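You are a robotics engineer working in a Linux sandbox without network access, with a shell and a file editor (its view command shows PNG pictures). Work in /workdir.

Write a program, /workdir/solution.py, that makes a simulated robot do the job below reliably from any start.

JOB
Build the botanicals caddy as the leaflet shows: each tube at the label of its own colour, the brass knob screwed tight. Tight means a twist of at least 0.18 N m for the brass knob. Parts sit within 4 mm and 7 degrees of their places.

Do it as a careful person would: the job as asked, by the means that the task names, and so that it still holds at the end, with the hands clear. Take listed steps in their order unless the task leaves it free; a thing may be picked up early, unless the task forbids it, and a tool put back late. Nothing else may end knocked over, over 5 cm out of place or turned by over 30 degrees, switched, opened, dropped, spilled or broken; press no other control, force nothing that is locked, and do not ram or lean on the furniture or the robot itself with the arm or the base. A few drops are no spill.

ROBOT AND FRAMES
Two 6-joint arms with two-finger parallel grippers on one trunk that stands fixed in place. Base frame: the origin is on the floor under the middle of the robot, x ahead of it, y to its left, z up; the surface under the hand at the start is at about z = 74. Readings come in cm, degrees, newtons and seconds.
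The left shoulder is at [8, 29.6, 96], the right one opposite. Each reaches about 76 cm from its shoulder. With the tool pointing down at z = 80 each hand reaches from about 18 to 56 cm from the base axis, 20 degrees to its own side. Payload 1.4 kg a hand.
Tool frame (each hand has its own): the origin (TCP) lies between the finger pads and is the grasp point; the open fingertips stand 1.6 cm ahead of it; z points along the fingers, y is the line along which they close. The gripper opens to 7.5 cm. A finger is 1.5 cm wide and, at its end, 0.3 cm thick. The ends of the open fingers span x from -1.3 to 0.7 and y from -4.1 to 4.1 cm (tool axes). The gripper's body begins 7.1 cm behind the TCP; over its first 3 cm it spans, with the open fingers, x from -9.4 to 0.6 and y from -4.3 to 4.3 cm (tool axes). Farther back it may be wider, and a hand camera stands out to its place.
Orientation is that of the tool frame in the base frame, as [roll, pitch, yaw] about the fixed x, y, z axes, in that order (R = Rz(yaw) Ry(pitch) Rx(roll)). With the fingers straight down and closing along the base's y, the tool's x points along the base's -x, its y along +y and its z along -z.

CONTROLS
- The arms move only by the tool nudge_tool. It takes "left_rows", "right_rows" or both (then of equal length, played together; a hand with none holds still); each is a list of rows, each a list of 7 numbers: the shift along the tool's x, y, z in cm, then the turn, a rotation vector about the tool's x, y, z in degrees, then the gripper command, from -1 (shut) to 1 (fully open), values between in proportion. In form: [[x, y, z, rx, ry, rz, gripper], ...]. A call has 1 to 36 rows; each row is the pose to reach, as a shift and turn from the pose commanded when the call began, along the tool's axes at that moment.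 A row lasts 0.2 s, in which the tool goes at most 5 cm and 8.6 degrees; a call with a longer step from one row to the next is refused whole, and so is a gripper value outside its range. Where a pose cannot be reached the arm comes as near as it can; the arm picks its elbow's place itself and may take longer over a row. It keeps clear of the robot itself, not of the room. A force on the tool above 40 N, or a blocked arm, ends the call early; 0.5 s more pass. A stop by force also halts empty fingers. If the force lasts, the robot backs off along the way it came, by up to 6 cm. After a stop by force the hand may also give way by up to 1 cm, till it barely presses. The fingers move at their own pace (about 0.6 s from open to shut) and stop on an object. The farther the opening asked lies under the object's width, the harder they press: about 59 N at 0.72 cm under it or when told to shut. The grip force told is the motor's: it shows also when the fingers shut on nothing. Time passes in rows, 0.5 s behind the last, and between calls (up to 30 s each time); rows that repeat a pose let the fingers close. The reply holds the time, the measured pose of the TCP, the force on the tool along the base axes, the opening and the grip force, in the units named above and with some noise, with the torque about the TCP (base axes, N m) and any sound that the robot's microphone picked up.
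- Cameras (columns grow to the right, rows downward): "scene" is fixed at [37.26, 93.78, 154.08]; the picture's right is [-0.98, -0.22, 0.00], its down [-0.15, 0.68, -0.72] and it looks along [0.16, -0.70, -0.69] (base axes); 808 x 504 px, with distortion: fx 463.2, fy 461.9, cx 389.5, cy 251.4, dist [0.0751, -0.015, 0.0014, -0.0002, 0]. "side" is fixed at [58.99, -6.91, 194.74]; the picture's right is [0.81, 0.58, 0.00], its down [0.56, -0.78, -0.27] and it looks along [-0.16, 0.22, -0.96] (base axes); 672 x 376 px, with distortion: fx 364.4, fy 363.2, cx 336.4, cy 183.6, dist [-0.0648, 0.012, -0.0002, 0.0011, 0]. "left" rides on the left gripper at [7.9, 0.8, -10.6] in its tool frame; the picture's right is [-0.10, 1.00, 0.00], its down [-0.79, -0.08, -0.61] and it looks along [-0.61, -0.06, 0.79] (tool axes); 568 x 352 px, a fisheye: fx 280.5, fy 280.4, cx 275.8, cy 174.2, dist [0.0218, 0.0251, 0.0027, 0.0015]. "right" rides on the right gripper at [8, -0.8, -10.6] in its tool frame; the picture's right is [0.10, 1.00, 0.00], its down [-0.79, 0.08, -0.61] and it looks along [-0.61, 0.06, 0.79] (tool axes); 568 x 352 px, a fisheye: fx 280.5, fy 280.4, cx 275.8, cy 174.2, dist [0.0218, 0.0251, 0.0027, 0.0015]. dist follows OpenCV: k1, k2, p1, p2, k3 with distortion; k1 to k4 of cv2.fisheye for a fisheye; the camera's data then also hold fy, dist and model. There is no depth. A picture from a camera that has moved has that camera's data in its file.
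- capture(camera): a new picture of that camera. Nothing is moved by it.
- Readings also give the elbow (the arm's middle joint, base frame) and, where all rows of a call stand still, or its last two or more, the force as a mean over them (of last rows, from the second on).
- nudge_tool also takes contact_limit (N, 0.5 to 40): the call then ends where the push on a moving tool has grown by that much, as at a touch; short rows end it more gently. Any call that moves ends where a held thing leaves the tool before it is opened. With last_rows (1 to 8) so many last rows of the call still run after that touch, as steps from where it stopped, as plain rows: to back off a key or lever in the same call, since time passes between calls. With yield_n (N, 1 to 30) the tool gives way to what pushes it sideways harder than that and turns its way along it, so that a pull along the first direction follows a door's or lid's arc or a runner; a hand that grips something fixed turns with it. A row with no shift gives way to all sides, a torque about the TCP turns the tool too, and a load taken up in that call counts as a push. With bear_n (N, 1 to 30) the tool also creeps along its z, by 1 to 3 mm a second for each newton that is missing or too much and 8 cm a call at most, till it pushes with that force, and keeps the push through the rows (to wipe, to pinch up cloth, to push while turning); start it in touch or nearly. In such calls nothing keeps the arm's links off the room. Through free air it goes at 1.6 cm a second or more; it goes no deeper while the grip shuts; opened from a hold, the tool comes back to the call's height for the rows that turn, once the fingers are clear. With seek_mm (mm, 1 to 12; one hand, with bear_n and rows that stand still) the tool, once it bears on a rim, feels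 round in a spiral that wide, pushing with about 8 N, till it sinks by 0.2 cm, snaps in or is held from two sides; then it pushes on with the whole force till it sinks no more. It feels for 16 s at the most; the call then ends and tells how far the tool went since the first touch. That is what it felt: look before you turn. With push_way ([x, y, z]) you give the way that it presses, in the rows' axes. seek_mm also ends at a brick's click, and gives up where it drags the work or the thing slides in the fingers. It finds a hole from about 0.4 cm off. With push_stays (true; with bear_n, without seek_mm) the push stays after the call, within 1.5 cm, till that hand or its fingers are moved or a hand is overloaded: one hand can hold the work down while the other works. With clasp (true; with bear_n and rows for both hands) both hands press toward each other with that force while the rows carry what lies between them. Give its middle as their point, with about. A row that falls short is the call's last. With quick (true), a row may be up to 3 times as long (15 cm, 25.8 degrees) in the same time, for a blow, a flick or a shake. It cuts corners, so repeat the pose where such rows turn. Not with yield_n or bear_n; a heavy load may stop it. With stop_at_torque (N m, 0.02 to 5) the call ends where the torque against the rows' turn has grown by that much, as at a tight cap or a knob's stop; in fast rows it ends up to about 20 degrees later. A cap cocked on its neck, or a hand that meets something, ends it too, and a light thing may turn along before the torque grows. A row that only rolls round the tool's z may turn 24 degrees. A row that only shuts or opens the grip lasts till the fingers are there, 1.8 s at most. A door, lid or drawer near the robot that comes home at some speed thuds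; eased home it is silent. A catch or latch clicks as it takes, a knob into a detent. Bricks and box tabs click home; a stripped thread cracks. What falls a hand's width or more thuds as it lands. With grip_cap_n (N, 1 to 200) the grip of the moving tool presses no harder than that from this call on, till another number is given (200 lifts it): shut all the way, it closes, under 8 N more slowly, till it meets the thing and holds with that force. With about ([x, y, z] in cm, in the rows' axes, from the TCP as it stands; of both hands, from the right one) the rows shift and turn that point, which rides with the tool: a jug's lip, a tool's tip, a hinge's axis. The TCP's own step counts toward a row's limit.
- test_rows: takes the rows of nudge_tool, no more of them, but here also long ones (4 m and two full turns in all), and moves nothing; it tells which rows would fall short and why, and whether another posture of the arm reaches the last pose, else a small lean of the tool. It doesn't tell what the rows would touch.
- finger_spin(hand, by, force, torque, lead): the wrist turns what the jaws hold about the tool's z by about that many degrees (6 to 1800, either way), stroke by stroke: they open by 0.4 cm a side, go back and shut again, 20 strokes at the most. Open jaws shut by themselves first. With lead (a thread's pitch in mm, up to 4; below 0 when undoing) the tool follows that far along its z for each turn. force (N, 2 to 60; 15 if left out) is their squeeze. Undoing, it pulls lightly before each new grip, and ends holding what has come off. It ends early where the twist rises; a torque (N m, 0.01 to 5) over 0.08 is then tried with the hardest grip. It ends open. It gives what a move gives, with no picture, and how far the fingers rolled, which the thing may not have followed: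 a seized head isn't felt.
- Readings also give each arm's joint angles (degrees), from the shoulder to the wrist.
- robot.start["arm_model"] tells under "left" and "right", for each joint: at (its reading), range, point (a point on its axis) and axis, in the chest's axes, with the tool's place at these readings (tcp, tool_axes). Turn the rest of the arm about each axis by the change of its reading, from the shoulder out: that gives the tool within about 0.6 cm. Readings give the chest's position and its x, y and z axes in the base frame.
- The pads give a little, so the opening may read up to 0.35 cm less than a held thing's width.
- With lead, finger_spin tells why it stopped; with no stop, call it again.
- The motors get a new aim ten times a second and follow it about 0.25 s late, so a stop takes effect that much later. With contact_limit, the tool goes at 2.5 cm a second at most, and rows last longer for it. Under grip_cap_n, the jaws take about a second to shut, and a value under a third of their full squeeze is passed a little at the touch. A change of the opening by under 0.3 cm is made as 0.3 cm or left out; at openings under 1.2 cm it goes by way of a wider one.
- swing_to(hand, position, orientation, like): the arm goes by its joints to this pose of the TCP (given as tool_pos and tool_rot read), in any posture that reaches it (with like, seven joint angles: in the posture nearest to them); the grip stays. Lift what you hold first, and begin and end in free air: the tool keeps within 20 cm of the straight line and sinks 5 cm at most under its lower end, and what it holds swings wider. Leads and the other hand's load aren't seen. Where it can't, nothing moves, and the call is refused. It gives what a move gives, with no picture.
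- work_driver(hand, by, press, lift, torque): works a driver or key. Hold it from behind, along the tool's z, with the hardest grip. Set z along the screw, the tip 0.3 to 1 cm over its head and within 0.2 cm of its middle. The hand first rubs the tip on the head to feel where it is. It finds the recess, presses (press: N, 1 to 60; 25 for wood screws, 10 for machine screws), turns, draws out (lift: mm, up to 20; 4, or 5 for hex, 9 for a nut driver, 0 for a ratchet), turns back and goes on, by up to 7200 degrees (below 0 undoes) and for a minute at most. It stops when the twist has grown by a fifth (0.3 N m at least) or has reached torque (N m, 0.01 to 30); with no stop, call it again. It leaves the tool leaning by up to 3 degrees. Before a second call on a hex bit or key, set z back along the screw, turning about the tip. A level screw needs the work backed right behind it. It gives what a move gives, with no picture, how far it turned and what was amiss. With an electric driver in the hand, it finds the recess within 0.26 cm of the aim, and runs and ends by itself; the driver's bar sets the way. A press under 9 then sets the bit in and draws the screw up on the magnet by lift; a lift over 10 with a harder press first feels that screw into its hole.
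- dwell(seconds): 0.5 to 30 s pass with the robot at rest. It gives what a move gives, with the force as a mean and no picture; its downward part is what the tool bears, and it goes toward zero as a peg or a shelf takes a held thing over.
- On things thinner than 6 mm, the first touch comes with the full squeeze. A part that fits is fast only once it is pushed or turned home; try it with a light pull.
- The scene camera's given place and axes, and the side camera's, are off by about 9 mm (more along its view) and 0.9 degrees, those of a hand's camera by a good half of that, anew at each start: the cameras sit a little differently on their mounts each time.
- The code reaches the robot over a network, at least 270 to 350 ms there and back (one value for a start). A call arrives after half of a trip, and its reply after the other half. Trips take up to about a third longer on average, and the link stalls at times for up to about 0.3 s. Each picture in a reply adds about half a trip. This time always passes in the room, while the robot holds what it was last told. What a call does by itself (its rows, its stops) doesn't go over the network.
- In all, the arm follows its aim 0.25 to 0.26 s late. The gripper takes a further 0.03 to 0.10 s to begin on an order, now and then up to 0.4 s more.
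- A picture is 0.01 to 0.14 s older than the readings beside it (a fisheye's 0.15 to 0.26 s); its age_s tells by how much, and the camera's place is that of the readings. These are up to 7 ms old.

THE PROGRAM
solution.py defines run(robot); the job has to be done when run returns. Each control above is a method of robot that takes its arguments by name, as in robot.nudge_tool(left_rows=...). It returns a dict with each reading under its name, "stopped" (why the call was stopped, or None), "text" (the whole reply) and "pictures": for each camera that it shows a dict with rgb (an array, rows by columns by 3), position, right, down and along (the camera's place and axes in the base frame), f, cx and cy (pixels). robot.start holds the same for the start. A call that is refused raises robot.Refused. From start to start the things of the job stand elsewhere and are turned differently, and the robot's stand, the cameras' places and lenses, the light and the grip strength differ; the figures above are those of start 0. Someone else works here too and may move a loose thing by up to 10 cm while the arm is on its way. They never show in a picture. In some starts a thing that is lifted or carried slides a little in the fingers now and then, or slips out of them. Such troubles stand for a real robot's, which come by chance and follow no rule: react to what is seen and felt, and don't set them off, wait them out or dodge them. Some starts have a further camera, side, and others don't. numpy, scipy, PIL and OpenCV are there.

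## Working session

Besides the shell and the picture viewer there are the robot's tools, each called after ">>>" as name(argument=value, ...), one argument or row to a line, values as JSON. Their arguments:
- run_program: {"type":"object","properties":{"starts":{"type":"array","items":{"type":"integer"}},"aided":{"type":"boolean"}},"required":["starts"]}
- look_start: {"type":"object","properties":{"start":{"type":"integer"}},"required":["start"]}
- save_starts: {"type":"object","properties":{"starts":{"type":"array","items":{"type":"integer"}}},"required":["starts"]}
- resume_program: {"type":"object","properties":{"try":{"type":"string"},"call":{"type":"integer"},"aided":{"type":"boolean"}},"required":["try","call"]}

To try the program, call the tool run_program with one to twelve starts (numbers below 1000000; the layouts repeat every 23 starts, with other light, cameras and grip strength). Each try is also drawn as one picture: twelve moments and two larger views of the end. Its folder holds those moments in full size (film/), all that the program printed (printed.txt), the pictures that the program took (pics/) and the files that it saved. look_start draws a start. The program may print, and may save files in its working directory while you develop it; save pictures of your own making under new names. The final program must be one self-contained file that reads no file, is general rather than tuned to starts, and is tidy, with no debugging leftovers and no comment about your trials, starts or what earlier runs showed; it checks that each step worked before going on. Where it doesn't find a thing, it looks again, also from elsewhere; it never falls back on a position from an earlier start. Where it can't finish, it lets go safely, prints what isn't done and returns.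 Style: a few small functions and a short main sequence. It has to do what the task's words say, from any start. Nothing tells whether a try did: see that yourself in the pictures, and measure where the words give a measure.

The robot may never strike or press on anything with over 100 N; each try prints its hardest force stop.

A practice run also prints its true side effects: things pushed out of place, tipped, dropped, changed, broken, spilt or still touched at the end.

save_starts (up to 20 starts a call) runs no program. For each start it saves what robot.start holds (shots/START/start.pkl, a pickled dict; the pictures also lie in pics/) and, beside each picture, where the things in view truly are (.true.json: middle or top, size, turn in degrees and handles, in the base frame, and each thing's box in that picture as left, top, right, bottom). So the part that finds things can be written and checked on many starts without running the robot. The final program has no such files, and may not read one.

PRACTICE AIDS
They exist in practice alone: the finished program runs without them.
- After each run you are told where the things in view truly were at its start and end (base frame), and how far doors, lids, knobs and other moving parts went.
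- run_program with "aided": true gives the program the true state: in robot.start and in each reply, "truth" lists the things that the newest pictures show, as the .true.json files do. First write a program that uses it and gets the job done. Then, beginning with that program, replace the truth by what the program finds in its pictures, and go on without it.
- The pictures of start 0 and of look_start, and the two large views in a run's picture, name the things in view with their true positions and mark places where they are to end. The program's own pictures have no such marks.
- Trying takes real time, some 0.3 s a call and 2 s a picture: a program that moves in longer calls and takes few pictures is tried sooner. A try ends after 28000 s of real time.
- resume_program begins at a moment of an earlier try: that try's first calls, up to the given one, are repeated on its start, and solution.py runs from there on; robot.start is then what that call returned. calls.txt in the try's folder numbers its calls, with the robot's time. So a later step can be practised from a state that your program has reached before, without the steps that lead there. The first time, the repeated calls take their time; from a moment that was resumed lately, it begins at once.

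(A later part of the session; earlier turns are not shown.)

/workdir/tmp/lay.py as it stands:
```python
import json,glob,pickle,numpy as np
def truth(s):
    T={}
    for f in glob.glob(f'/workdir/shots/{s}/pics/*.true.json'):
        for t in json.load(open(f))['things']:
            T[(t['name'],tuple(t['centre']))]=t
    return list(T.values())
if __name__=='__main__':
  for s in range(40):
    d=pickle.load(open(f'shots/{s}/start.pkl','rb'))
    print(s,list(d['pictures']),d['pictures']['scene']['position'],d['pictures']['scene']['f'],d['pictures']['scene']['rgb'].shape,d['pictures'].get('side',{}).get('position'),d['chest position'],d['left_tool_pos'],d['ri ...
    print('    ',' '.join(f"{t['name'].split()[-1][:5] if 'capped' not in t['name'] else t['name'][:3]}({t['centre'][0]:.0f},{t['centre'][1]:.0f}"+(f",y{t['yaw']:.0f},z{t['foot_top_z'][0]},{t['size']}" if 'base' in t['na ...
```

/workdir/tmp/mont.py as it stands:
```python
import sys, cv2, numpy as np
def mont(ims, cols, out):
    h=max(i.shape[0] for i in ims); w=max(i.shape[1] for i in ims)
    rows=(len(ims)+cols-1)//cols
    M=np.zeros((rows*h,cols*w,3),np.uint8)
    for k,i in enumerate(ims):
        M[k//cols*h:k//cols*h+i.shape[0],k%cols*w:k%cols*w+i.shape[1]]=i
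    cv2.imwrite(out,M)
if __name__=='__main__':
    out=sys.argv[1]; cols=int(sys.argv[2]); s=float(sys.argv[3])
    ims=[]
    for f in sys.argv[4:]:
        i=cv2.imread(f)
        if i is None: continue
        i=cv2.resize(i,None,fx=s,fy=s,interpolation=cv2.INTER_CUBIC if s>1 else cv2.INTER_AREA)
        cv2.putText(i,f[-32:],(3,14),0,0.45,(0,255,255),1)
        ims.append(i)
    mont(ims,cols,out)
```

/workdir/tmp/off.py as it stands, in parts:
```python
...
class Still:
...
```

```bash
cd /workdir; cat src/f_job.py src/z_dev.py
```

```text
# ---------------------------------------------------------------- looking around

# Places for a hand to look from: ahead of, outward from and above its shoulder, heading, tilt.
LOOKOUTS = ((22, 2, 1, -12, 12), (26, -8, 6, -15, 32), (20, -10, -2, -35, 0), (26, 14, 4, 5, 24))
# Places to see the caddy from: heading, tilt, distance from the rod, height over the table.
BEARINGS = ((35, 25, 20, 24), (10, 40, 14, 19), (75, 20, 10, 24), (35, 35, 6, 19))
WATCH = (68, 35, 18, 18.5)


def cheapest(entries):
    return min(entries, key=lambda entry: entry[0])


def hand_pose(heading, tilt):
    """The tool with its pads at the origin, tilted from straight down toward the heading."""
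    return turn(Z, heading) @ turn(Y, 180 - tilt) @ inv(PAD)


def go_lookout(arm, place=LOOKOUTS[0]):
    ahead, out, above, heading, tilt = place
    spot = arm.shoulder + (ahead, out * arm.outward, above)
    arm.travel(arm.overhead(shift(*spot) @ hand_pose(heading * arm.outward, tilt)))


def go_watch(world, arm, place=WATCH):
    heading, tilt, distance, height = place
    spot = shift(*world.base.pose()[:3, 3]) @ turn(Z, -heading * arm.outward) @ shift(-distance, 0, height)
    goal = arm.overhead(spot @ hand_pose(0, tilt))
    if norm((goal - arm.pose())[:, 3]) > 2:
        arm.opening = OPEN
        arm.travel(goal)


def require(*parts):
    for part in parts:
        if not part.located():
            raise Trouble(f"the {part.name} is nowhere to be seen")


def survey(world, parts):
    """Check that these parts are where they were, and look from several places for those that aren't."""
    for place in LOOKOUTS:
        for arm in world.arms.values():
            go_lookout(arm, place)
        views = world.capture_all()
        for part in parts:
            if not (part.located() and world.track(views, part)):
                world.find(views, part)
        if all(part.located() for part in parts):
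            return


def inspect(world, part):
    """Tell from near by how the part lies."""
    spot = carry(part.pose(), part.middle)
    arm = min(world.arms.values(), key=lambda arm: norm(spot - arm.shoulder))
    obstacles, ahead = world.obstacles(arm), shift(*spot) @ turn(Z, bearing(spot - arm.shoulder))
    poses = [(height + tilt / 10, ahead @ turn(Z, heading) @ shift(-3, 0, height) @ hand_pose(0, tilt))
             for heading, tilt, height in box(range(-60, 61, 30), (10, 30, 50), (6, 10, 14, 18))]
    cost, pose = cheapest((price + arm.strain(pose, OPEN, obstacles, 3), pose) for price, pose in poses)
    if cost < np.inf:
        arm.opening = OPEN
        arm.travel(pose)
        arm.balks.append(arm.joints)
        world.find(world.capture_all(), part)


def take_bearing(world, arm, place):
    """Look at the base from one more place, to learn the errors of the arm and its camera."""
    require(world.base)
    go_watch(world, arm, place)
    world.look([arm.side], world.base)


def take_stock(world):
    survey(world, world.parts)
    require(world.base, *world.sleeves)
    world.fixtures += [circle(radius, TABLE + HOLDER_TOP, flat(tube.pose()[:, 3]))[::3, :3]
                       for tube in world.tubes if tube.located() for radius in (1.5, 2.8)]


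def get_bearings(world):
    for side, arm in world.arms.items():
        view = View(world.cameras[side], world.robot.start["pictures"][side])
        world.fit(view, [Fingers(world.belief, np.eye(4), parent=arm)])
    survey(world, [world.base])
    for arm in world.arms.values():
        for place in BEARINGS:
            persist(world, world.base, take_bearing, arm, place)
        go_lookout(arm)
    persist(world, world.base, take_stock)


def recover(world, part):
    """Find out what has changed since a step with this part failed."""
    for arm in world.arms.values():
        arm.balks.append(arm.joints)
        if arm.load and arm.width < 1.5:
            arm.load.lose()
            arm.load = None
            arm.grip(OPEN)
    held = [arm.load for arm in world.arms.values()]
    survey(world, [other for other in world.parts if (other is part or not other.parent) and other not in held])
    if part.located() and not part.parent and not part.shape.hole:
        inspect(world, part)


def persist(world, part, step, *details):
    """Do a step with a part; where it fails, look around and try again."""
    for arm in world.arms.values():
        arm.balks.clear()
    for attempt in range(10):
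        try:
            if attempt:
                recover(world, part)
            return step(world, *details)
        except (Trouble, world.robot.Refused) as trouble:
            print(f"Looking again: {trouble}.")
    raise Trouble(f"there is no getting on with the {part.name}")


# ---------------------------------------------------------------- choosing grasps

Goal = namedtuple("Goal", "pose rise price")


def grasps(part):
    """Ways to hold the part, in its own axes, each with a price; fingertips alone hold worst."""
    return sorted(((price + min(abs(tilt - 35) / 20, 3) ** 2, phase @ shift(-back, 0, part.shape.grip + up) @ hand_pose(0, tilt))
                   for price, back, up in ((0, 0, 0), (15, 0.5, 0.2), (40, 0.45, 0.75))
                   for tilt in (*range(0, 71, 5), 90, 115, 140, -140, -115, -90, -60)
                   for phase in SPINS[:len(SPINS) // len(part.spins)]), key=lambda entry: entry[0])


def seats(world, _arm, part):
    """The poses in which the part fits its place."""
    seat = world.base.pose() @ part.seat
    return [Goal(seat @ spin, part.mouths[0][1] + 1, 0) for spin in part.spins]


def rests(world, arm, part):
    """Poses on the freest spot of the table from which the part is easy to take."""
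    spots = flat(arm.shoulder) + np.outer((36, 42), np.exp(1j * arm.outward * np.radians(range(-50, 21, 5)))).ravel()
    spot = spots[abs(spots[:, None] - flat(world.obstacles(arm, part))).min(1).argmax()]
    upright = shift(spot.real, spot.imag, TABLE)
    across = upright @ turn(Z, bearing(upright[:3, 3] - arm.shoulder)) @ shift(z=part.girth / 2)
    lying = [across @ turn(Z, side) @ turn(Y, 90) @ turn(Z, roll) @ shift(*-part.middle)
             for side in (100, -100) for roll in (0, 180) if not part.shape.hole]
    return [Goal(upright @ spin, 3, 0) for spin in SPINS] + [Goal(pose, 3, 20) for pose in lying]


def best_goal(arm, part, grasp, goals, obstacles):
    return cheapest((price + arm.strain(pose @ grasp, part.girth + 1, obstacles, rise), pose) for pose, rise, price in goals)


def plan(arm, part, goals, obstacles):
    """The cost of the best grasp for both taking the part and bringing it to a goal, and that grasp."""
    start, best = part.pose(), (np.inf, None)
    for price, grasp in grasps(part):
        if price < best[0]:
            cost, spin = cheapest((price + arm.strain(start @ spin @ grasp, part.girth + 2.2, obstacles, 3), spin)
                                  for spin in part.spins)
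            if cost < best[0]:
                best = cheapest([best, (cost + best_goal(arm, part, grasp, goals, obstacles)[0], spin @ grasp)])
    return best


def destination(world, arm, goals):
    """The easiest pose of this kind for the held part, or None."""
    part = arm.load
    cost, pose = best_goal(arm, part, arm.grasp(), goals(world, arm, part), world.obstacles(arm, part))
    return pose if cost < np.inf else None


def urgency(world, arm, tube, tubes):
    """How much harder this tube would be to put in last than now; the far wells go first."""
    if not tube.located():
        return -np.inf
    goals, others = seats(world, arm, tube), [other.skin(world.base.pose() @ other.seat) for other in tubes if other is not tube]
    last = plan(arm, tube, goals, np.vstack([world.obstacles(arm, *tubes), *others]))[0]
    now = plan(arm, tube, goals, world.obstacles(arm, tube))[0]
    return min(last, 200) - now + norm(goals[0].pose[:3, 3] - arm.shoulder)


# ---------------------------------------------------------------- moving the parts

PROBES = [shift(*reach * turn(Z, 137 * step)[:3, X]) for step, reach in enumerate((0, 0, 0.2, 0.2, 0.2, 0.3, 0.3, 0.3))]


def pick_up(world, arm, part, grasp):
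    """Close in on the part, looking on the way, take it and draw it out."""
    arm.opening = part.girth + 2.2
    arm.travel(shift(z=4) @ part.pose() @ grasp @ shift(z=-2.5))
    world.look([arm.side], part)
    arm.move(shift(z=1.5) @ part.pose() @ grasp)
    world.look([arm.side], part)
    if not arm.move(part.pose() @ grasp, 0.4):
        raise Trouble(f"the hand doesn't get to the {part.name}")
    arm.trim(arm.hold, (part.pose() @ grasp @ PAD)[:3, 3], 0.15)
    way_out = (part.pose() if part.pose()[Z, Z] > 0.8 else np.eye(4))[:3, Z] * (6 if part.parent else 3)
    arm.take(part)
    arm.move(shift(*way_out) @ arm.pose(), 0.5)


def fetch(world, first, part):
    """Pick the part up with an arm that can seat it, or else move it at least; tell which arm."""
    for goals in (seats, rests):
        for arm in (first, world.other(first)):
            go_watch(world, world.other(arm))
            cost, grasp = plan(arm, part, goals(world, arm, part), world.obstacles(arm, part))
            if cost < np.inf:
                pick_up(world, arm, part, grasp)
                return arm
    raise Trouble(f"the {part.name} is out of reach")


def lower(arm, goal, height, pace, **options):
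    """Move the held part to this height above the goal."""
    arm.move(shift(z=height) @ goal @ arm.grasp(), pace, **options)


def let_go(arm, anchor, parent=None):
    part, arm.load = arm.load, None
    arm.grip(part.girth + 1)
    arm.hold.put(PAD, parent=arm)
    part.put(anchor, (0.1, 0.1, 0.2, 1.5, 1.5, 2), parent)
    arm.move(shift(z=3) @ arm.pose(), 0.7)


def park(world, arm):
    """Put the held part on the table, to be taken with a better grasp."""
    goal = destination(world, arm, rests)
    if goal is None:
        goal = arm.origin
    arm.travel(shift(z=3) @ goal @ arm.grasp())
    lower(arm, goal, -0.1, 0.3, free=False)
    let_go(arm, goal)


def aim(guide, seat):
    """Where a seat lies as this part of the caddy has it."""
    return guide.pose() @ (inv(guide.anchor) if guide.parent else np.eye(4)) @ seat


def enter(world, arm, seat, probe):
    """Lower the held part through its mouths and tell whether it went in; if not, lift it clear again."""
    part = arm.load
    guide, top = part.mouths[0]
    lower(arm, aim(guide, seat), top + 1.0, 0.6)
    world.look(world.arms, world.base, part)
    for guide, mouth in part.mouths:
        goal = probe @ aim(guide, seat)
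        lower(arm, goal, mouth + 0.4, 0.3)
        arm.trim(part, goal[:3, 3], 0.05 if mouth == top else 0.1)
        lower(arm, goal, mouth - 1.4, 0.2, free=False)
        for view in world.look(world.arms, world.base):
            world.fit(view, [part])
        if (part.pose() - goal)[Z, 3] > mouth - 0.3:
            lower(arm, goal, top + 1.8, 0.5, free=False)
            return False
    return True


def set_down(world, arm):
    """Carry the held part to the caddy, put it in its seat and let go."""
    part = arm.load
    if (goal := destination(world, arm, seats)) is not None:
        go_watch(world, world.other(arm))
        arm.travel(arm.overhead(goal @ arm.grasp()))
        world.look(world.arms, world.base, part)
    if (goal := destination(world, arm, seats)) is None:
        park(world, arm)
        raise Trouble(f"the {part.name} needs another grasp")
    seat = inv(world.base.pose()) @ goal
    if not any(enter(world, arm, seat, probe) for probe in PROBES):
        raise Trouble(f"the {part.name} doesn't go in")
    lower(arm, world.base.pose() @ seat, 0, 0.6, free=False)
    let_go(arm, seat, world.base)
    world.look(world.arms, world.base, part)


def in_place(world, part):
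    """Whether the part is seen upright and all the way down in its seat."""
    if part.parent is not world.base or not part.located():
        return False
    off = inv(world.base.pose() @ part.anchor) @ part.pose()
    x, y, z = carry(off, part.middle) - part.middle
    return np.hypot(x, y) < 0.4 and z < 0.45 and off[Z, Z] > np.cos(np.radians(6))


def install(world, arm, part):
    require(world.base, part)
    if not in_place(world, part):
        holders = [hand for hand in world.arms.values() if hand.load]
        set_down(world, holders[0] if holders else fetch(world, arm, part))
    if not in_place(world, part):
        raise Trouble(f"the {part.name} doesn't sit right")


# ---------------------------------------------------------------- the knob

PITCH = 0.125
TIGHT = 0.35  # N m as read, which leaves more than the 0.18 asked for beyond the joints' friction


def widest_swing(world, arm):
    """The tilt and the run of headings, clockwise, with which the hand can turn the knob farthest."""
    obstacles, best = world.obstacles(arm, world.knob), (0, [])
    obstacles = obstacles[abs(flat(obstacles - world.base.pose()[:3, 3])) > 2]
    centre = shift(*carry(world.base.pose(), (0, 0, THREAD_START + KNOB.grip)))
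    for tilt in range(20, 66, 5):
        run = []
        for heading in bearing(centre[:3, 3] - arm.shoulder) + np.arange(55, -56, -5):
            easy = arm.strain(centre @ hand_pose(heading, tilt), world.knob.girth + 1.8, obstacles) < 4
            run = run + [heading] if easy else []
            best = max(best, (tilt, run), key=lambda swing: len(swing[1]))
    if len(best[1]) < 6:
        raise Trouble("there is no room to turn the knob")
    return best


def stroke(arm, knob, swing):
    """Turn the knob through the swing unless it withstands the first bit; tell the angle, or else 0."""
    arm.move(swing[0])
    arm.trim(arm.hold, (swing[0] @ PAD)[:3, 3], 0.25)
    arm.grip(0)
    held, start = abs(arm.width - knob.girth) < 0.4, arm.pose()
    pressed = [shift(z=-0.1) @ pose for pose in swing]
    begun = held and arm.follow(pressed[:4], free=False)
    firm = arm.twist() > TIGHT
    if begun and not firm:
        arm.follow(pressed[4:], free=False, stop_at_torque=TIGHT - 0.1)
    angle = abs(to_step(arm.pose() @ inv(start))[-1])
    arm.grip(knob.girth + 1.8)
    if not held:
        raise Trouble("the fingers missed the knob")
    return 0 if firm else angle


def tighten(world, arm):
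    """Put the knob on and screw it down till it withstands two fresh grips in a row."""
    knob, angles = world.knob, []
    install(world, arm, knob)
    go_lookout(world.other(arm))
    tilt, headings = widest_swing(world, arm)
    arm.opening = knob.girth + 1.8
    arm.travel(shift(*carry(knob.pose(), (0, 0, KNOB.grip + 3))) @ hand_pose(headings[0], tilt))
    while angles[-2:] != [0, 0]:
        if len(angles) > 60:
            raise Trouble("the knob doesn't get tight")
        if len(angles) % 6 == 0:
            world.look([arm.side], world.base)
        centre = shift(*carry(world.base.pose() @ knob.anchor, (0, 0, KNOB.grip)))
        angles.append(stroke(arm, knob, [centre @ hand_pose(heading, tilt) for heading in headings]))
        height = max(knob.anchor[Z, 3] - PITCH * angles[-1] / 360, STACK[3])
        knob.put(shift(z=height), (0.03, 0.03, 0.2, 0.3, 0.3, 0), world.base)
    arm.move(shift(z=3) @ arm.pose())
    world.look([arm.side], world.base)
    if (inv(world.base.pose()) @ knob.pose())[Z, 3] > STACK[3] + 0.4:
        raise Trouble("the knob isn't screwed home")


# ---------------------------------------------------------------- the job

def stack_rod(world, arm):
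    far, near = sorted(world.sleeves, key=lambda part: -norm(part.pose()[:3, 3] - arm.shoulder))
    for part, height in zip((far, world.plate, near), STACK):
        part.assign(shift(z=height), (world.base, ROD_TOP))
        persist(world, part, install, arm, part)


def fill_wells(world, arm):
    """Put each tube in at its label, and again if a later one has upset it."""
    for tube, well in zip(world.tubes, WELLS):
        tube.assign(shift(well.real, well.imag, WELL_FLOOR),
                    (world.plate, STACK[1] + PLATE.drums[0][2]), (world.base, BASE_TOP))
    go_watch(world, world.other(arm))
    for _ in range(len(WELLS) + 4):
        if tubes := [tube for tube in world.tubes if not in_place(world, tube)]:
            tube = max(tubes, key=lambda tube: urgency(world, arm, tube, tubes))
            persist(world, tube, install, arm, tube)


def fasten(world, arm):
    world.knob.assign(shift(z=THREAD_START), (world.base, ROD_TOP))
    persist(world, world.knob, tighten, arm)


def withdraw(world, arm):
    """Put down what the hand still holds, and take the hand away."""
    try:
        if arm.load and arm.width > 1.5:
            park(world, arm)
        arm.load = None
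        go_lookout(arm)
    except (Trouble, world.robot.Refused) as trouble:
        print(f"While withdrawing: {trouble}.")


def run(robot):
    world, undone = World(robot), ["tightening"]
    left, right = world.arms.values()
    try:
        get_bearings(world)
        stack_rod(world, left)
        fill_wells(world, right)
        fasten(world, left)
        undone.clear()
    except (Trouble, robot.Refused) as trouble:
        print(f"Stopping: {trouble}.")
    withdraw(world, left)
    withdraw(world, right)
    undone = [part.name for part in world.parts[1:] if not in_place(world, part)] + undone
    print(f"Not done: {', '.join(undone)}." if undone else "The caddy is built and its knob is tight.")


# ================================================================ development logging
import pickle, sys, time, traceback
np.set_printoptions(suppress=True, precision=2, linewidth=200)
class Dev:
    out = None; ops = []; world = None; truth = []; t = 0; n = 0; replies = []; m = []; drop = 0; rng = np.random.default_rng(); dropped = {}
def log(*a): print('%4d %6.1f' % (Dev.n, Dev.t), *a, file=Dev.out, flush=True)
def stack():
    f = sys._getframe(2); L = []
    while f and f.f_code.co_name != 'run':
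        if not f.f_code.co_name.startswith(('_', '<')) and f.f_code.co_name not in ('drive', 'follow', 'send', 'install'): L.append(f.f_code.co_name)
        f = f.f_back
    return '/'.join(L[::-1])
class Spy:
    def __init__(s, r): s.r = r; s.start = r.start; s.Refused = r.Refused
    def __getattr__(s, name):
        def _call(**kw):
            if name == 'nudge_tool' and stack().endswith('set_down/travel'):
                side = [k for k in kw if k.endswith('rows')][0]; p = Dev.world.arms[side[:-5]].load; R = kw[side]
                if Dev.rng.random() < DROP.get(p.name.split()[-1], 0) and not Dev.dropped.get(p) and len(R) > 8:
                    k = Dev.rng.integers(1, len(R) - 3); Dev.dropped[p] = Dev.drop = 1; log('INJECTED DROP', p.name, k, len(R))
                    kw[side] = (R[:k] + [r[:6] + [0.3] for r in R[k:k + 3]] + [R[k + 2][:6] + [-1]])[:36]
            o = getattr(s.r, name)(**kw); Dev.n += 1; Dev.t = o.get('t', Dev.t)
            if Dev.drop: o['stopped'] = 'injected'; Dev.drop = 0
            if name == 'capture': note_truth(o)
            else: Dev.replies.append(o)
            return o
        return _call
DROP = {}
def note_truth(o):
    new = o.get('truth') or []
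    Dev.truth = new + [t for t in Dev.truth if not any(t['name'] == u['name'] for u in new)]
def true_of(part):
    key = {'base': 'caddy base', 'guide plate': 'guide plate', 'knob': 'brass knob'}.get(part.name) or ('walnut sleeve' if 'sleeve' in part.name else part.colour + '-capped')
    c = carry(part.pose(), (0, 0, {'knob': 3.55}.get(part.name, part.shape.drums[-1][2]) / 2))
    L = [t for t in Dev.truth if key in t['name']]
    return c, (min(L, key=lambda t: norm(c - t['centre'])) if L else None)
def describe(part):
    if part not in Dev.world.known(): return 'unknown'
    c, t = true_of(part); P = part.pose(); s = 'at %s tilt %.1f' % (c, np.degrees(np.arccos(min(P[2, 2], 1))))
    if t:
        e = c - t['centre']; b = Dev.world.base
        if part is not b and b.anchor is not None and true_of(b)[1]: e = e - true_of(b)[0] + true_of(b)[1]['centre']
        s += ' | err %s tt %s' % (e, t.get('tilt'))
        if part.shape.hole: s += ' yawerr %.1f' % ((bearing(P[:3, 0]) - t['yaw'] + 90 + SECTOR / 2) % SECTOR - SECTOR / 2)
    return s
_send = Arm.send
def _logged_send(self, commands, **kw):
    Dev.replies = []; where = stack(); aim = getattr(self, 'aim', None); self.aim = None
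    try: return _send(self, commands, **kw)
    finally:
        o = self.reply; h = self.side
        e = '' if aim is None else 'miss %s q %s' % (chain(self.joints)[-1][:3, 3] - chain(aim)[-1][:3, 3], (self.joints - aim).round(1))
        log(h[0], where, len(commands), self.pose()[:3, 3].round(1), e, 'F', o[h + '_force'], o[h + '_moment'], 'w', o[h + '_width'])
        ex = [l for r in Dev.replies for l in r['text'].split('\n') if not l.startswith(('t:', 'left_', 'right_', 'chest')) and 'joints allow a turn' not in l and l.strip()]
        if ex or o['stopped']: log('   !!', o['stopped'], ex)
Arm.send = _logged_send
_drive = Arm.drive
def _logged_drive(self, aims, *a, **kw):
    self.aim = aims[-1]; return _drive(self, aims, *a, **kw)
Arm.drive = _logged_drive
_fit = World.fit
def _logged_fit(self, view, parts, *a, **kw):
    m = _fit(self, view, parts, *a, **kw); Dev.m.append('%.0f' % (100 * m[0])); return m
World.fit = _logged_fit
_track = World.track
def _logged_track(self, views, part, *a, **kw):
    Dev.ops.append(('track', self.parts.index(part), stack()))
    Dev.m = []; ok = _track(self, views, part, *a, **kw); log('   track', part.name, 'ok' if ok else 'LOST', ' '.join(Dev.m), describe(part)); return ok
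World.track = _logged_track
_find = World.find
def _logged_find(self, views, part, *a, **kw):
    Dev.ops.append(('find', self.parts.index(part)))
    def find(): return _find(self, views, part, *a, **kw)
    ok = find(); log('   find', part.name, describe(part)); return ok
World.find = _logged_find
_capture = World.capture
def _logged_capture(self, *names):
    V = _capture(self, *names); Dev.ops.append(('capture', [(k, dict(v.lens, rgb=None)) for k, v in zip(names, V)], Dev.truth, Dev.n)); return V
World.capture = _logged_capture
_read = Arm.read
def _logged_read(self, r):
    if self.joints is not None: Dev.ops.append(('read', self.side, {k: v for k, v in r.items() if k.startswith(self.side)}))
    _read(self, r)
Arm.read = _logged_read
_take = Arm.take
def _logged_take(self, part): Dev.ops.append(('grab', self.side, Dev.world.parts.index(part))); _take(self, part)
Arm.take = _logged_take
def _logged_put(self, anchor, sigma=np.zeros(6), parent=None):
    if not stack().endswith(('find', 'take')) and 'find' not in stack(): Dev.ops.append(('put', Dev.world.parts.index(self), anchor, sigma, parent is not None))
    Frame.put(self, anchor, sigma, parent)
Part.put = _logged_put
_init = World.__init__
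def _logged_init(self, robot): Dev.world = self; _init(self, robot)
World.__init__ = _logged_init
_plan = plan
def plan(arm, part, *a, **kw):
    r = _plan(arm, part, *a, **kw)
    if 'urgency' in stack(): return r
    log('PLAN', arm.side, part.name, 'cost %.1f' % r[0], '' if r[1] is None else 'tilt %.0f' % np.degrees(np.arctan2(-r[1][2, 0], -r[1][2, 2]))); return r
def _trouble(self, *a): log('TROUBLE', *a)
Trouble.__init__ = _trouble
_run = run
def run(robot):
    Dev.out = open('log.txt', 'w'); Dev.ops = []; Dev.truth = []; Dev.n = 0; note_truth(robot.start); t0 = time.process_time()
    try: _run(Spy(robot))
    except Exception: log(traceback.format_exc()); print(traceback.format_exc()[-100:])
    finally:
        log('END cpu %.0f' % (time.process_time() - t0))
        pickle.dump((robot.start, Dev.ops), open('ops.pkl', 'wb'))
```

```bash
cd /workdir; cat tmp/t3.py tmp/t4.py tmp/ed.py tmp/ev.py lg.sh tmp/fin.py tmp/st.py tmp/ov.py; ls runs | tail -20
```

```text
from off import *
from multiprocessing import Pool
def one(a):
    n,cams=a
    r=Still(n);w=World(r);T=truth(n);V=w.capture(*cams);t0=time.time();s=''
    for v in V[-2:]: w.fit(v,Fingers(w.belief,np.eye(4),parent=v.camera.parent))
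    for p in w.parts:
        w.find(V,p)
        if p.anchor is None: s+=' NO:'+p.name[:3];continue
        tp=true_pose(p,T,p.pose()[:3,3]);e=norm(tp[:2,3]-p.pose()[:2,3])
        if p is w.base and abs(to_step(inv(tp)@p.pose())[5])>5: s+=' YAW'
        if e>3: s+=' BAD:%s %s'%(p.name,p.pose()[:2,3].round())
    return '%d%s;'%(n,s) if s else ''
with Pool(2) as P:
    for s in P.imap(one,[(n,('scene','left','right')) for n in range(40)]): print(s,end=' ',flush=True)
from off import *
from multiprocessing import Pool
def tele(self,goal): self.joints=self.angles(goal)
Arm.travel=tele
def setup(n):
    r=Still(n);w=World(r);T=truth(n)+truth((n+23) if n+23<40 else n)
    for p in w.parts: p.put(true_pose(p,T))
    w.sleeves[1].name='upper sleeve';w.sleeves[1].put(true_pose(w.sleeves[1],T))
    core.survey=lambda *a:None;take_stock(w);return w
def one(n):
    w=setup(n);t0=time.time()
    L,R=w.arms.values();s=['%2d'%n]
    def inst(w,arm,p):
        go_watch(w,w.other(arm))
        c,g=plan(arm,p,seats(w,arm,p),w.obstacles(arm,p))
        s.append(' %s:NONE'%p.name[:2] if g is None else ' %s:%.0f/%.0f'%(p.name[:2],c,np.degrees(np.arctan2(-g[2,0],-g[2,2]))))
        p.put(p.seat,parent=w.base)
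    def tight(w,a):
        inst(w,a,w.knob);go_lookout(R);t,h=widest_swing(w,a);s.append(' sw %d/%d'%(t,np.ptp(h)))
    core.install=inst;core.tighten=tight;core.persist=lambda w,p,f,*a:f(w,*a)
    try: stack_rod(w,L);fill_wells(w,R);fasten(w,L)
    except Trouble as e: s.append(' '+str(e))
    return ''.join(s)+' %.0fs'%(time.time()-t0)
if __name__=='__main__':
  with Pool(2) as P:
    for s in P.imap(one,[int(a) for a in sys.argv[1:]] or range(23)): print(s,flush=True)
def sub(f,a,b,n=1):
    import glob
    f=glob.glob(f'/workdir/src/{f}_*.py')[0];s=open(f).read(); assert a in s,(f,a); open(f,'w').write(s.replace(a,b,n))
def cut(f,a,b,new):
    import glob
    f=glob.glob(f'/workdir/src/{f}_*.py')[0];s=open(f).read();i=s.index(a);j=s.index(b,i+1) if b else len(s);open(f,'w').write(s[:i]+new+s[j:])
"""ev.py [-v] 'a=>b' ... : replays op logs through the current code with textual substitutions"""
import glob,sys,pickle,time,types,os
import numpy as np,cv2
from numpy.linalg import norm,inv
from multiprocessing import Pool
cv2.setNumThreads(1);np.set_printoptions(suppress=True,precision=2,linewidth=190)
def module(subs=()):
    src=''.join(open(f).read() for f in sorted(glob.glob('/workdir/src/[a-y]_*.py')))
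    for s in subs:
        a,b=s.split('=>');assert a in src,a;src=src.replace(a,b)
    m=types.ModuleType('core');exec(compile(src,'core','exec'),m.__dict__);return m
KEY=lambda p:{'base':'caddy base','guide plate':'guide plate','knob':'brass knob'}.get(p.name) or ('walnut sleeve' if 'sleeve' in p.name else p.colour+'-capped')
def mid(p): return (p.pose()@(0,0,{'knob':3.55}.get(p.name,p.shape.drums[-1][2])/2,1))[:3]
def tru(p,T):
    L=[t for t in T if KEY(p) in t['name']];return min(L,key=lambda t:norm(mid(p)-t['centre'])) if L else None
def err(w,p,T):
    t,b=tru(p,T),tru(w.base,T)
    if t is None or b is None: return np.full(3,np.nan)
    return mid(p)-t['centre']-(0 if p is w.base else mid(w.base)-b['centre'])
def play(run,C,upto=1e9):
    start,ops=pickle.load(open(f'/workdir/runs/{run}/ops.pkl','rb'));w=C.World(types.SimpleNamespace(start=start));C.Arm.grip=lambda s,o:None
    files=iter(sorted((f for f in glob.glob(f'/workdir/runs/{run}/pics/*.png') if not os.path.basename(f).startswith('000')),key=lambda f:int(os.path.basename(f).split('_')[0])))
    for o in ops:
        if o[0]=='capture':
            for k,l in o[1]: l['file']=next(files);assert k in l['file']
    ms=[];fit=w.fit
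    def fit2(*a,**k): m=fit(*a,**k);ms.append(m[0]);return m
    w.fit=fit2
    for side,arm in w.arms.items(): w.fit(C.View(w.cameras[side],start['pictures'][side]),[C.Fingers(w.belief,np.eye(4),parent=arm)])
    for i,(op,*a) in enumerate(ops):
        if op=='read': w.arms[a[0]].read(a[1])
        elif op=='grab': w.arms[a[0]].take(w.parts[a[1]])
        elif op=='seat':
            p=w.parts[a[0]];arm=[x for x in w.arms.values() if x.load is p]
            if arm: arm[0].move=lambda *a,**k:None;C.let_go(w,arm[0],a[1])
            else: p.put(a[1],(0.03,0.03,0.3,0.3,0.3,0),w.base)
        elif op=='put':
            w.parts[a[0]].put(a[1],a[2],w.base if a[3] else None)
            for x in w.arms.values():
                if x.load is w.parts[a[0]]: x.load=None
        elif op=='capture':
            if a[2]>upto: return
            V=[C.View(w.cameras[k],dict(l,rgb=cv2.imread(l['file'])[...,::-1].copy())) for k,l in a[0]];T,n=a[1:]
        elif op=='find': w.find(V,w.parts[a[0]])
        elif op=='track' and w.parts[a[0]] in w.known() and w.base.anchor is not None:
            p=w.parts[a[0]];ms.clear()
            if p is w.plate and p.parent is w.base and 'enter' in a[1]: continue
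            ok=w.track(V,p);t=tru(p,T)
            yield w,V,p,dict(run=run[-3:].strip('t'),n=n,name=p.name,kind=p.name.split()[-1],where=a[1],ok=ok,m=list(ms),err=err(w,p,T),tilt=np.degrees(np.arccos(min(p.pose()[2,2],1))),tt=t['tilt'] if t else np.nan,held=p.parent not in(None,w.base),T=T)
def one(x): return [dict(r,T=None) for *_,r in play(x[0],module(x[1]))]
def fm(r): return '%s %d %s %s %s err%s tilt %.1f/%s %s'%(r['run'],r['n'],r['name'],r['where'].split('/')[-2:][0],'ok' if r['ok'] else 'LOST',r['err'],r['tilt'],r['tt'],' '.join('-' if m is None else '%.2f'%m for m in r['m']))
def report(R,v):
    for title,sel in (('held',lambda r:r['held'] and 'enter' in r['where']),('seated',lambda r:not r['held'] and 'set_down' in r['where'] and 'enter' not in r['where'])):
        s=title
        for k in ('sleeve','plate','tube','knob'):
            L=[r for r in R if sel(r) and r['kind']==k and norm(r['err'])<3];E=np.array([r['err'] for r in L]).reshape(-1,3);h=norm(E[:,:2],axis=1)
            if L: s+=' | %s xy %.2f/%.2f z %+.2f~%.2f t %.1f'%(k[:2],np.sqrt((h**2).mean()),h.max(),E[:,2].mean(),E[:,2].std(),np.sqrt(np.mean([(r['tilt']-r['tt'])**2 for r in L])))
            if v: [print('   ',fm(r)) for r in L if norm(r['err'][:2])>.22 or abs(r['err'][2])>.3]
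        print(s)
    L=[r for r in R if not r['ok'] and 'tighten' not in r['where']];print('lost',len(L),' '.join('%s:%d:%s'%(r['run'],r['n'],r['name'][:3]) for r in L))
if __name__=='__main__':
    runs=os.environ.get('RUNS','010*');runs=[os.path.basename(os.path.dirname(f)) for g in runs.split() for f in sorted(glob.glob(f'/workdir/runs/{g}/ops.pkl'))]
    subs=[a for a in sys.argv[1:] if '=>' in a]
    with Pool(2) as P: R=sum(P.map(one,[(r,subs) for r in runs],1),[])
    pickle.dump(R,open('last.pkl','wb'));report(R,'-v' in sys.argv)
#!/bin/bash
# compact log view: lg.sh RUN [from to]
sed -E 's/ q \[[^]]*\]//; s/  */ /g; s/\[ /[/g; s/ \]/]/g; s/persist\///; s/set_down\///; s/build\///; s/fit_part\///; s/, /,/g; s/; the commanded pose.*//; s/\] \[-?[0-9.]+,-?[0-9.]+,(-?[0-9.]+)\] w/] \1 w/' runs/$1*/log.txt | awk -v a=${2:-0} -v b=${3:-9999} '$1>=a && $1<=b' | cut -c1-170
import pickle,numpy as np,glob,sys
L=("blue", "red", "yellow", "purple", "green", "pink", "orange")
for r in sorted(glob.glob('../runs/'+sys.argv[1])):
    s,ops=pickle.load(open(r+'/ops.pkl','rb'));Y=[]
    for o in ops:
        if o[0]=='capture':
            T=o[2];g=lambda n:next((t for t in T if n in t['name']),None);b,p=g('caddy base'),g('guide')
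            if p and abs(p['centre'][2]-81.4)<.3:
                y=round((p['yaw']-b['yaw']+360/14)%(360/7)-360/14)
                if not Y or Y[-1]!=y:Y.append(y)
    E=[]
    for k,c in enumerate(L):
        t=g(c+'-c');a=np.radians(b['yaw']-90+k*360/7);d=(complex(*t['centre'][:2])-complex(*b['centre'][:2]))*np.exp(-1j*a)-5.8
        if abs(d)<3:E.append('%.2f/%.2f/%d'%(d.real,d.imag,t['tilt']))
    print(r[8:],'plate yaw',Y[:30],'\n   ',' '.join(E))
import glob,sys,re
for r in sorted(glob.glob('../runs/'+sys.argv[1])):
    out=[];prev=''
    for l in open(r+'/log.txt'):
        if 'PLAN' in l: w=l.split();out.append([w[4][:3],w[-1],0,''])
        elif 'enter/' in l and 'lower' in l and out: out[-1][2]+=1
        elif 'TROUBLE' in l and out: out[-1][3]+='!'
    print(r[8:],' '.join('%s/%s:%d%s'%tuple(o) for o in out),l.split()[1:])
"""ov.py run:call[:partname] ...  overlays after the last track at that call"""
from ev import *
from mont import mont
def crop(C,w,v,p,label,size=400,others=True):
    c=v.pixels(C.carry(p.pose(),[(0,0,min(p.shape.drums[-1][2]/2,4.5))]))[0];d=norm(v.camera.pose()[:3,3]-mid(p))
    S=float(np.clip(size/400*d*1.1*280/v.lens['f']/max(p.shape.drums[-1][2],2*p.shape.drums[0][0],7),.9,6))
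    M=np.array([[-S,0,size/2+S*c.real],[0,-S,size/2+S*c.imag]])
    if not v.camera.parent: M=np.array([[S,0,size/2-S*c.real],[0,S,size/2-S*c.imag]])
    im=cv2.warpAffine(v.lens['rgb'][...,::-1],M,(size,size),flags=cv2.INTER_CUBIC)
    if 1:
        for u in v.pixels(w.outline(v,[q for q in w.known() if q is p or others and w.base in (q,q.parent)])[0][:,:3]):
            x,y=(M@(u.real,u.imag,1)).round().astype(int);cv2.rectangle(im,(x,y),(x,y+1),(0,255,0),-1)
    cv2.putText(im,label,(3,16),0,.5,(0,0,255),2);return im
def job(a):
    run,items,subs=a;C=module(subs);out={}
    for w,V,p,r in play(run,C,max(int(i[0]) for i in items)):
        for i in items:
            if r['n']==int(i[0]) and (len(i)<2 or i[1] in p.name):
                out[tuple(i)]=[crop(C,w,v,p,'%s %d %s %s'%(r['run'],r['n'],p.name[:6],[k for k,c in w.cameras.items() if c is v.camera][0])) for v in V]
    return sum(out.values(),[])
if __name__=='__main__':
    J={};subs=[a for a in sys.argv[1:] if '=>' in a]
    for a in sys.argv[1:]:
        if '=>' not in a: r,*i=a.split(':');J.setdefault(r.replace('s','_start'),[]).append(i)
    with Pool(2) as P: mont(sum(P.map(job,[(r,i,subs) for r,i in J.items()],1),[]),4,'a.png')
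008_start9
009_start9
010_start49
010_start56
010_start57
010_start60
010_start62
010_start68
011_start70
011_start76
011_start82
012_start101
012_start102
012_start103
012_start106
012_start108
012_start109
012_start114
012_start95
013_start114
```

```bash
cd /workdir/tmp; cat off.py core.py | head -60; sed -i 's/w.fit(v,Fingers(w.belief,np.eye(4),parent=v.camera.parent))/w.fit(v,[Fingers(w.belief,np.eye(4),parent=v.camera.parent)])/' t3.py; export OMP_NUM_THREADS=1; time timeout 560 python3 t3.py
```

```text
"""offline helpers"""
import glob,sys,pickle,json,time,types
sys.path.insert(0,'/workdir/tmp')
import numpy as np,cv2
cv2.setNumThreads(1)
from lay import truth
from mont import mont
np.set_printoptions(suppress=True,precision=2,linewidth=190)
src=''.join(open(f).read() for f in sorted(glob.glob('/workdir/src/[a-y]_*.py')))
open('/workdir/tmp/core.py','w').write(src)
import core
from core import *
class Still:
    def __init__(s,n): s.start=pickle.load(open(f'/workdir/shots/{n}/start.pkl','rb'))
    def capture(s,camera): return s.start
def true_pose(part,T,near=None):
    key={'base':'caddy base','guide plate':'guide plate','knob':'brass knob'}.get(part.name) or ('walnut sleeve' if 'sleeve' in part.name else part.colour+'-capped')
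    c=sorted([t for t in T if key in t['name']],key=lambda t:t['centre'][0])
    if not c: return None
    t=c[-1] if 'upper' in part.name else c[0]
    if near is not None: t=min(c,key=lambda t:norm(np.subtract(t['centre'],near)))
    return shift(*t['centre'][:2],t['foot_top_z'][0])@turn(Z,t['yaw']-90)
def overlay(w,v,parts,s=2,crop=None):
    im=cv2.resize(v.lens['rgb'][...,::-1],None,fx=s,fy=s,interpolation=cv2.INTER_CUBIC);A=[]
    for p in parts:
        if p.anchor is None: continue
        o=w.outline(v,p);px=v.project(carry(inv(v.camera.pose())@p.pose(),o[:,:3]));A+=list(px)
        for u in px: cv2.circle(im,(int((u.real+.5)*s),int((u.imag+.5)*s)),1 if s>=2 else 0,(0,255,0),-1)
    if crop:
        c=np.mean(A) if A else 100+100j
        im=cv2.getRectSubPix(im,(crop,crop),(float(c.real*s),float(c.imag*s)))
    return im
"""Build the botanicals caddy: sleeve, guide plate, sleeve, seven tubes, brass knob.

One Kalman filter holds the errors of the arms, the cameras and the parts' places. It is fed
by fitting the parts' outlines to the pictures, and every move is aimed through it.
Lengths are in cm, angles in degrees, and poses are 4x4 matrices.
"""
from collections import namedtuple
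from functools import cache

import cv2
import numpy as np
from numpy.linalg import inv, norm
from scipy.spatial import ConvexHull
from scipy.spatial.transform import Rotation

X, Y, Z = range(3)
TABLE = 74.0

# A part is a stack of drums (radius, bottom, top) on its own z axis, some with a ring of holes.
# The drum numbered `painted` carries its colour; `grip` is the height at which it is held.
Shape = namedtuple("Shape", "drums hole painted grip")
BASE = Shape([(10.0, 0, 2.0), (0.4, 2.0, 14.2)], 1.45, 0, 4.0)
PLATE = Shape([(8.0, 0, 0.6), (1.25, 0.6, 2.4)], 1.45, 0, 2.2)
SLEEVE = Shape([(1.2, 0, 4.2)], 0, 0, 3.2)
TUBE = Shape([(1.0, 0.25, 7.9), (1.3, 8.9, 10.5)], 0, 1, 9.8)
KNOB = Shape([(1.2, 0, 0.55), (0.88, 0.85, 1.7), (1.6, 1.7, 3.1), (1.3, 3.4, 3.45)], 0, 2, 2.6)
LABELS = ("blue", "red", "yellow", "purple", "green", "pink", "orange")
SECTOR = 360 / len(LABELS)
0 NO:pin;  2 NO:red NO:pur NO:ora NO:sle NO:kno; 3 NO:ora; 4 NO:blu NO:red NO:pur NO:pin NO:ora; 5 BAD:guide plate [58. 42.] NO:blu NO:red NO:yel NO:pur BAD:sleeve [33. 44.] NO:kno; 6 NO:pur;   9 NO:red NO:yel NO:ora; 10 NO:sle; 11 NO:blu NO:red NO:pur NO:ora; 12 NO:blu NO:yel NO:pin NO:ora NO:sle;  14 NO:blu;  16 NO:pin NO:sle;   19 NO:red NO:pur NO:ora BAD:sleeve [54. 48.] BAD:sleeve [60. 48.] NO:kno; 20 BAD:guide plate [65. 33.] NO:ora;   23 NO:pin NO:sle; 24 NO:red NO:pur NO:ora; 25 NO:blu NO:red NO:yel NO:pur NO:gre NO:pin NO:ora;  27 NO:blu NO:red NO:pur NO:pin NO:ora; 28 NO:pur NO:ora; 29 NO:blu NO:red NO:pur NO:pin NO:ora;   32 NO:blu NO:red NO:yel NO:pin NO:ora; 33 NO:pur; 34 NO:red NO:pur NO:ora NO:sle; 35 NO:ora; 36 NO:kno; 37 NO:kno; 38 NO:red NO:ora; 39 NO:red NO:pur NO:ora NO:kno; 
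real	3m2.853s
user	5m50.481s
sys	0m6.709s
```

```bash
cd /workdir/tmp; export OMP_NUM_THREADS=1; cat > t10.py <<'E'
from off import *
import cv2
ims=[]
for n in (5,19,20):
    T=truth(n)
    print(n,[(t['name'][:12],np.round(t['centre'][:2]).tolist()) for t in T if any(k in t['name'] for k in ('plate','sleeve','knob','base'))])
    r=Still(n)
    ims+= [cv2.resize(r.start['pictures'][k]['rgb'][...,::-1],(568,352)) for k in ('scene','left')]
mont(ims,2,'a.png')
E
python3 t10.py; RUNS='012*' timeout 550 python3 ev.py -v 2>&1 | tail -40
```

```text
5 [('marble caddy', [48.0, 6.0]), ('walnut sleev', [39.0, 23.0]), ('walnut sleev', [35.0, 41.0]), ('bamboo guide', [60.0, 39.0]), ('brass knob', [64.0, 18.0])]
19 [('marble caddy', [52.0, 4.0]), ('walnut sleev', [53.0, 45.0]), ('walnut sleev', [59.0, 45.0]), ('bamboo guide', [45.0, 27.0]), ('brass knob', [62.0, 27.0])]
20 [('marble caddy', [52.0, 4.0]), ('walnut sleev', [34.0, 28.0]), ('walnut sleev', [51.0, 21.0]), ('bamboo guide', [63.0, 30.0]), ('brass knob', [50.0, 43.0])]
    102 269 yellow tube enter ok err[-0.31 -0.37  0.03] tilt 1.1/1 0.00 0.49 0.52 0.54 0.54 0.00
    102 374 pink tube enter ok err[-0.35 -0.52  0.1 ] tilt 8.8/1 0.41 0.00 0.41 0.37 0.61 0.41
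    102 382 pink tube enter ok err[-0.29 -0.06  0.02] tilt 3.9/9 0.00 0.00 0.38 0.00 0.00 0.38
    102 386 pink tube enter ok err[-0.62  0.15  0.07] tilt 4.2/7 0.00 0.34 0.38 0.32 0.40 0.00
    102 394 pink tube enter ok err[-0.52  0.13  0.07] tilt 3.7/8 0.39 0.00 0.43 0.00 0.00 0.43
    102 398 pink tube enter ok err[-0.86 -0.61  0.17] tilt 13.0/6 0.35 0.00 0.39 0.00 0.41 0.00
    102 406 pink tube enter ok err[-0.7   0.01  0.2 ] tilt 7.7/3 0.00 0.00 0.45 0.00 0.00 0.45
    102 410 pink tube enter ok err[-0.63  0.02  0.29] tilt 7.7/1 0.44 0.38 0.45 0.45 0.52 0.36
    102 418 pink tube enter ok err[-0.59 -0.09  0.09] tilt 6.1/3 0.49 0.00 0.48 0.00 0.00 0.48
    103 152 red tube enter ok err[ 0.13  0.21 -0.08] tilt 0.9/0 0.57 0.52 0.62 0.47 0.55 0.50
    103 167 red tube enter ok err[ 0.02  0.23 -0.12] tilt 0.4/1 0.50 0.49 0.56 0.46 0.59 0.35
    103 193 pink tube enter ok err[-0.12  0.19 -0.15] tilt 0.5/1 0.48 0.59 0.48 0.52 0.61 0.39
    103 198 pink tube enter ok err[-0.11  0.21 -0.18] tilt 0.3/1 0.00 0.52 0.00 0.61 0.61 0.00
    103 276 yellow tube enter ok err[ 0.15  0.18 -0.08] tilt 1.1/0 0.51 0.54 0.66 0.41 0.54 0.52
    103 280 yellow tube enter ok err[ 0.18  0.23 -0.15] tilt 0.7/1 0.46 0.50 0.64 0.42 0.50 0.44
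    103 311 blue tube enter ok err[-0.07  0.23 -0.08] tilt 0.1/1 0.57 0.57 0.57 0.61 0.71 0.54
    106 180 red tube enter ok err[-0.23 -0.06  0.01] tilt 1.0/0 0.00 0.58 0.41 0.47 0.62 0.37
    106 198 pink tube enter ok err[-0.07 -0.23 -0.22] tilt 0.3/1 0.49 0.61 0.54 0.32 0.63 0.39
    106 204 pink tube enter ok err[-0.01 -0.25 -0.17] tilt 0.2/0 0.43 0.56 0.54 0.00 0.58 0.00
    106 208 pink tube enter ok err[-0.09 -0.31 -0.2 ] tilt 0.3/0 0.00 0.56 0.42 0.00 0.54 0.00
    106 212 pink tube enter ok err[-0.07 -0.23 -0.23] tilt 0.2/0 0.00 0.56 0.45 0.00 0.58 0.00
    106 282 blue tube enter ok err[-0.34  0.07 -0.08] tilt 1.8/0 0.00 0.79 0.47 0.72 0.70 0.00
    109 251 blue tube enter ok err[-0.52  1.4   0.05] tilt 0.2/1 0.47 0.61 0.57 0.00 0.63 0.40
    109 259 blue tube enter ok err[-0.48  0.89 -0.02] tilt 1.4/1 0.44 0.63 0.57 0.42 0.66 0.43
    109 263 blue tube enter ok err[-0.56  1.39  0.  ] tilt 0.6/1 0.44 0.57 0.54 0.48 0.62 0.40
    109 272 blue tube enter ok err[-0.46  1.34 -0.07] tilt 0.5/1 0.47 0.57 0.59 0.32 0.60 0.45
    109 280 blue tube enter ok err[-0.48  1.42 -0.1 ] tilt 1.7/1 0.50 0.61 0.61 0.50 0.63 0.44
    109 284 blue tube enter ok err[-0.52  1.33  0.  ] tilt 0.2/1 0.48 0.57 0.57 0.35 0.62 0.42
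    109 319 yellow tube enter ok err[-0.21  0.14  0.08] tilt 1.5/2 0.50 0.52 0.60 0.51 0.60 0.42
    109 324 yellow tube enter ok err[-0.3  -0.07  0.11] tilt 1.5/1 0.46 0.44 0.48 0.44 0.55 0.45
    109 332 yellow tube enter ok err[-0.27 -0.02  0.01] tilt 1.4/1 0.00 0.49 0.00 0.57 0.57 0.00
    109 351 green tube enter ok err[-0.16  0.15  0.03] tilt 0.9/1 0.50 0.67 0.56 0.50 0.66 0.42
    106 417 knob enter ok err[-0.15  0.17  0.1 ] tilt 0.6/0 0.38 0.41 0.53 0.33 0.44 0.47
held | sl xy 0.10/0.18 z +0.04~0.05 t 0.8 | pl xy 0.13/0.23 z +0.09~0.04 t 0.3 | tu xy 0.26/1.50 z -0.03~0.08 t 1.3 | kn xy 0.11/0.23 z +0.06~0.04 t 1.0
    103 263 green tube set_down ok err[-0.04  0.22 -0.19] tilt 0.3/0 0.40 0.57 0.43 0.53 0.59 0.00
    106 287 blue tube set_down ok err[-0.23 -0.18 -0.11] tilt 4.0/0 0.00 0.72 0.50 0.50 0.72 0.00
    106 321 yellow tube set_down ok err[-0.16 -0.16  0.13] tilt 0.8/0 0.00 0.49 0.00 0.49 0.49 0.00
    106 355 green tube set_down ok err[-0.15  0.21 -0.51] tilt 1.0/0 0.00 0.00 0.37 0.00 0.00 0.37
seated | sl xy 0.10/0.19 z -0.02~0.02 t 0.5 | pl xy 0.12/0.21 z +0.04~0.03 t 0.2 | tu xy 0.13/0.29 z -0.04~0.12 t 1.0 | kn xy 0.13/0.17 z +0.05~0.02 t 1.2
lost 23 102:300:pin 102:326:pin 106:14:bas 106:20:bas 106:41:sle 106:43:sle 106:60:sle 106:91:sle 106:93:sle 106:100:sle 106:103:sle 106:111:sle 108:58:gui 108:64:gui 114:70:gui 114:114:sle 114:132:sle 114:150:sle 114:168:sle 114:186:sle 114:204:sle 95:98:sle 95:104:sle
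```

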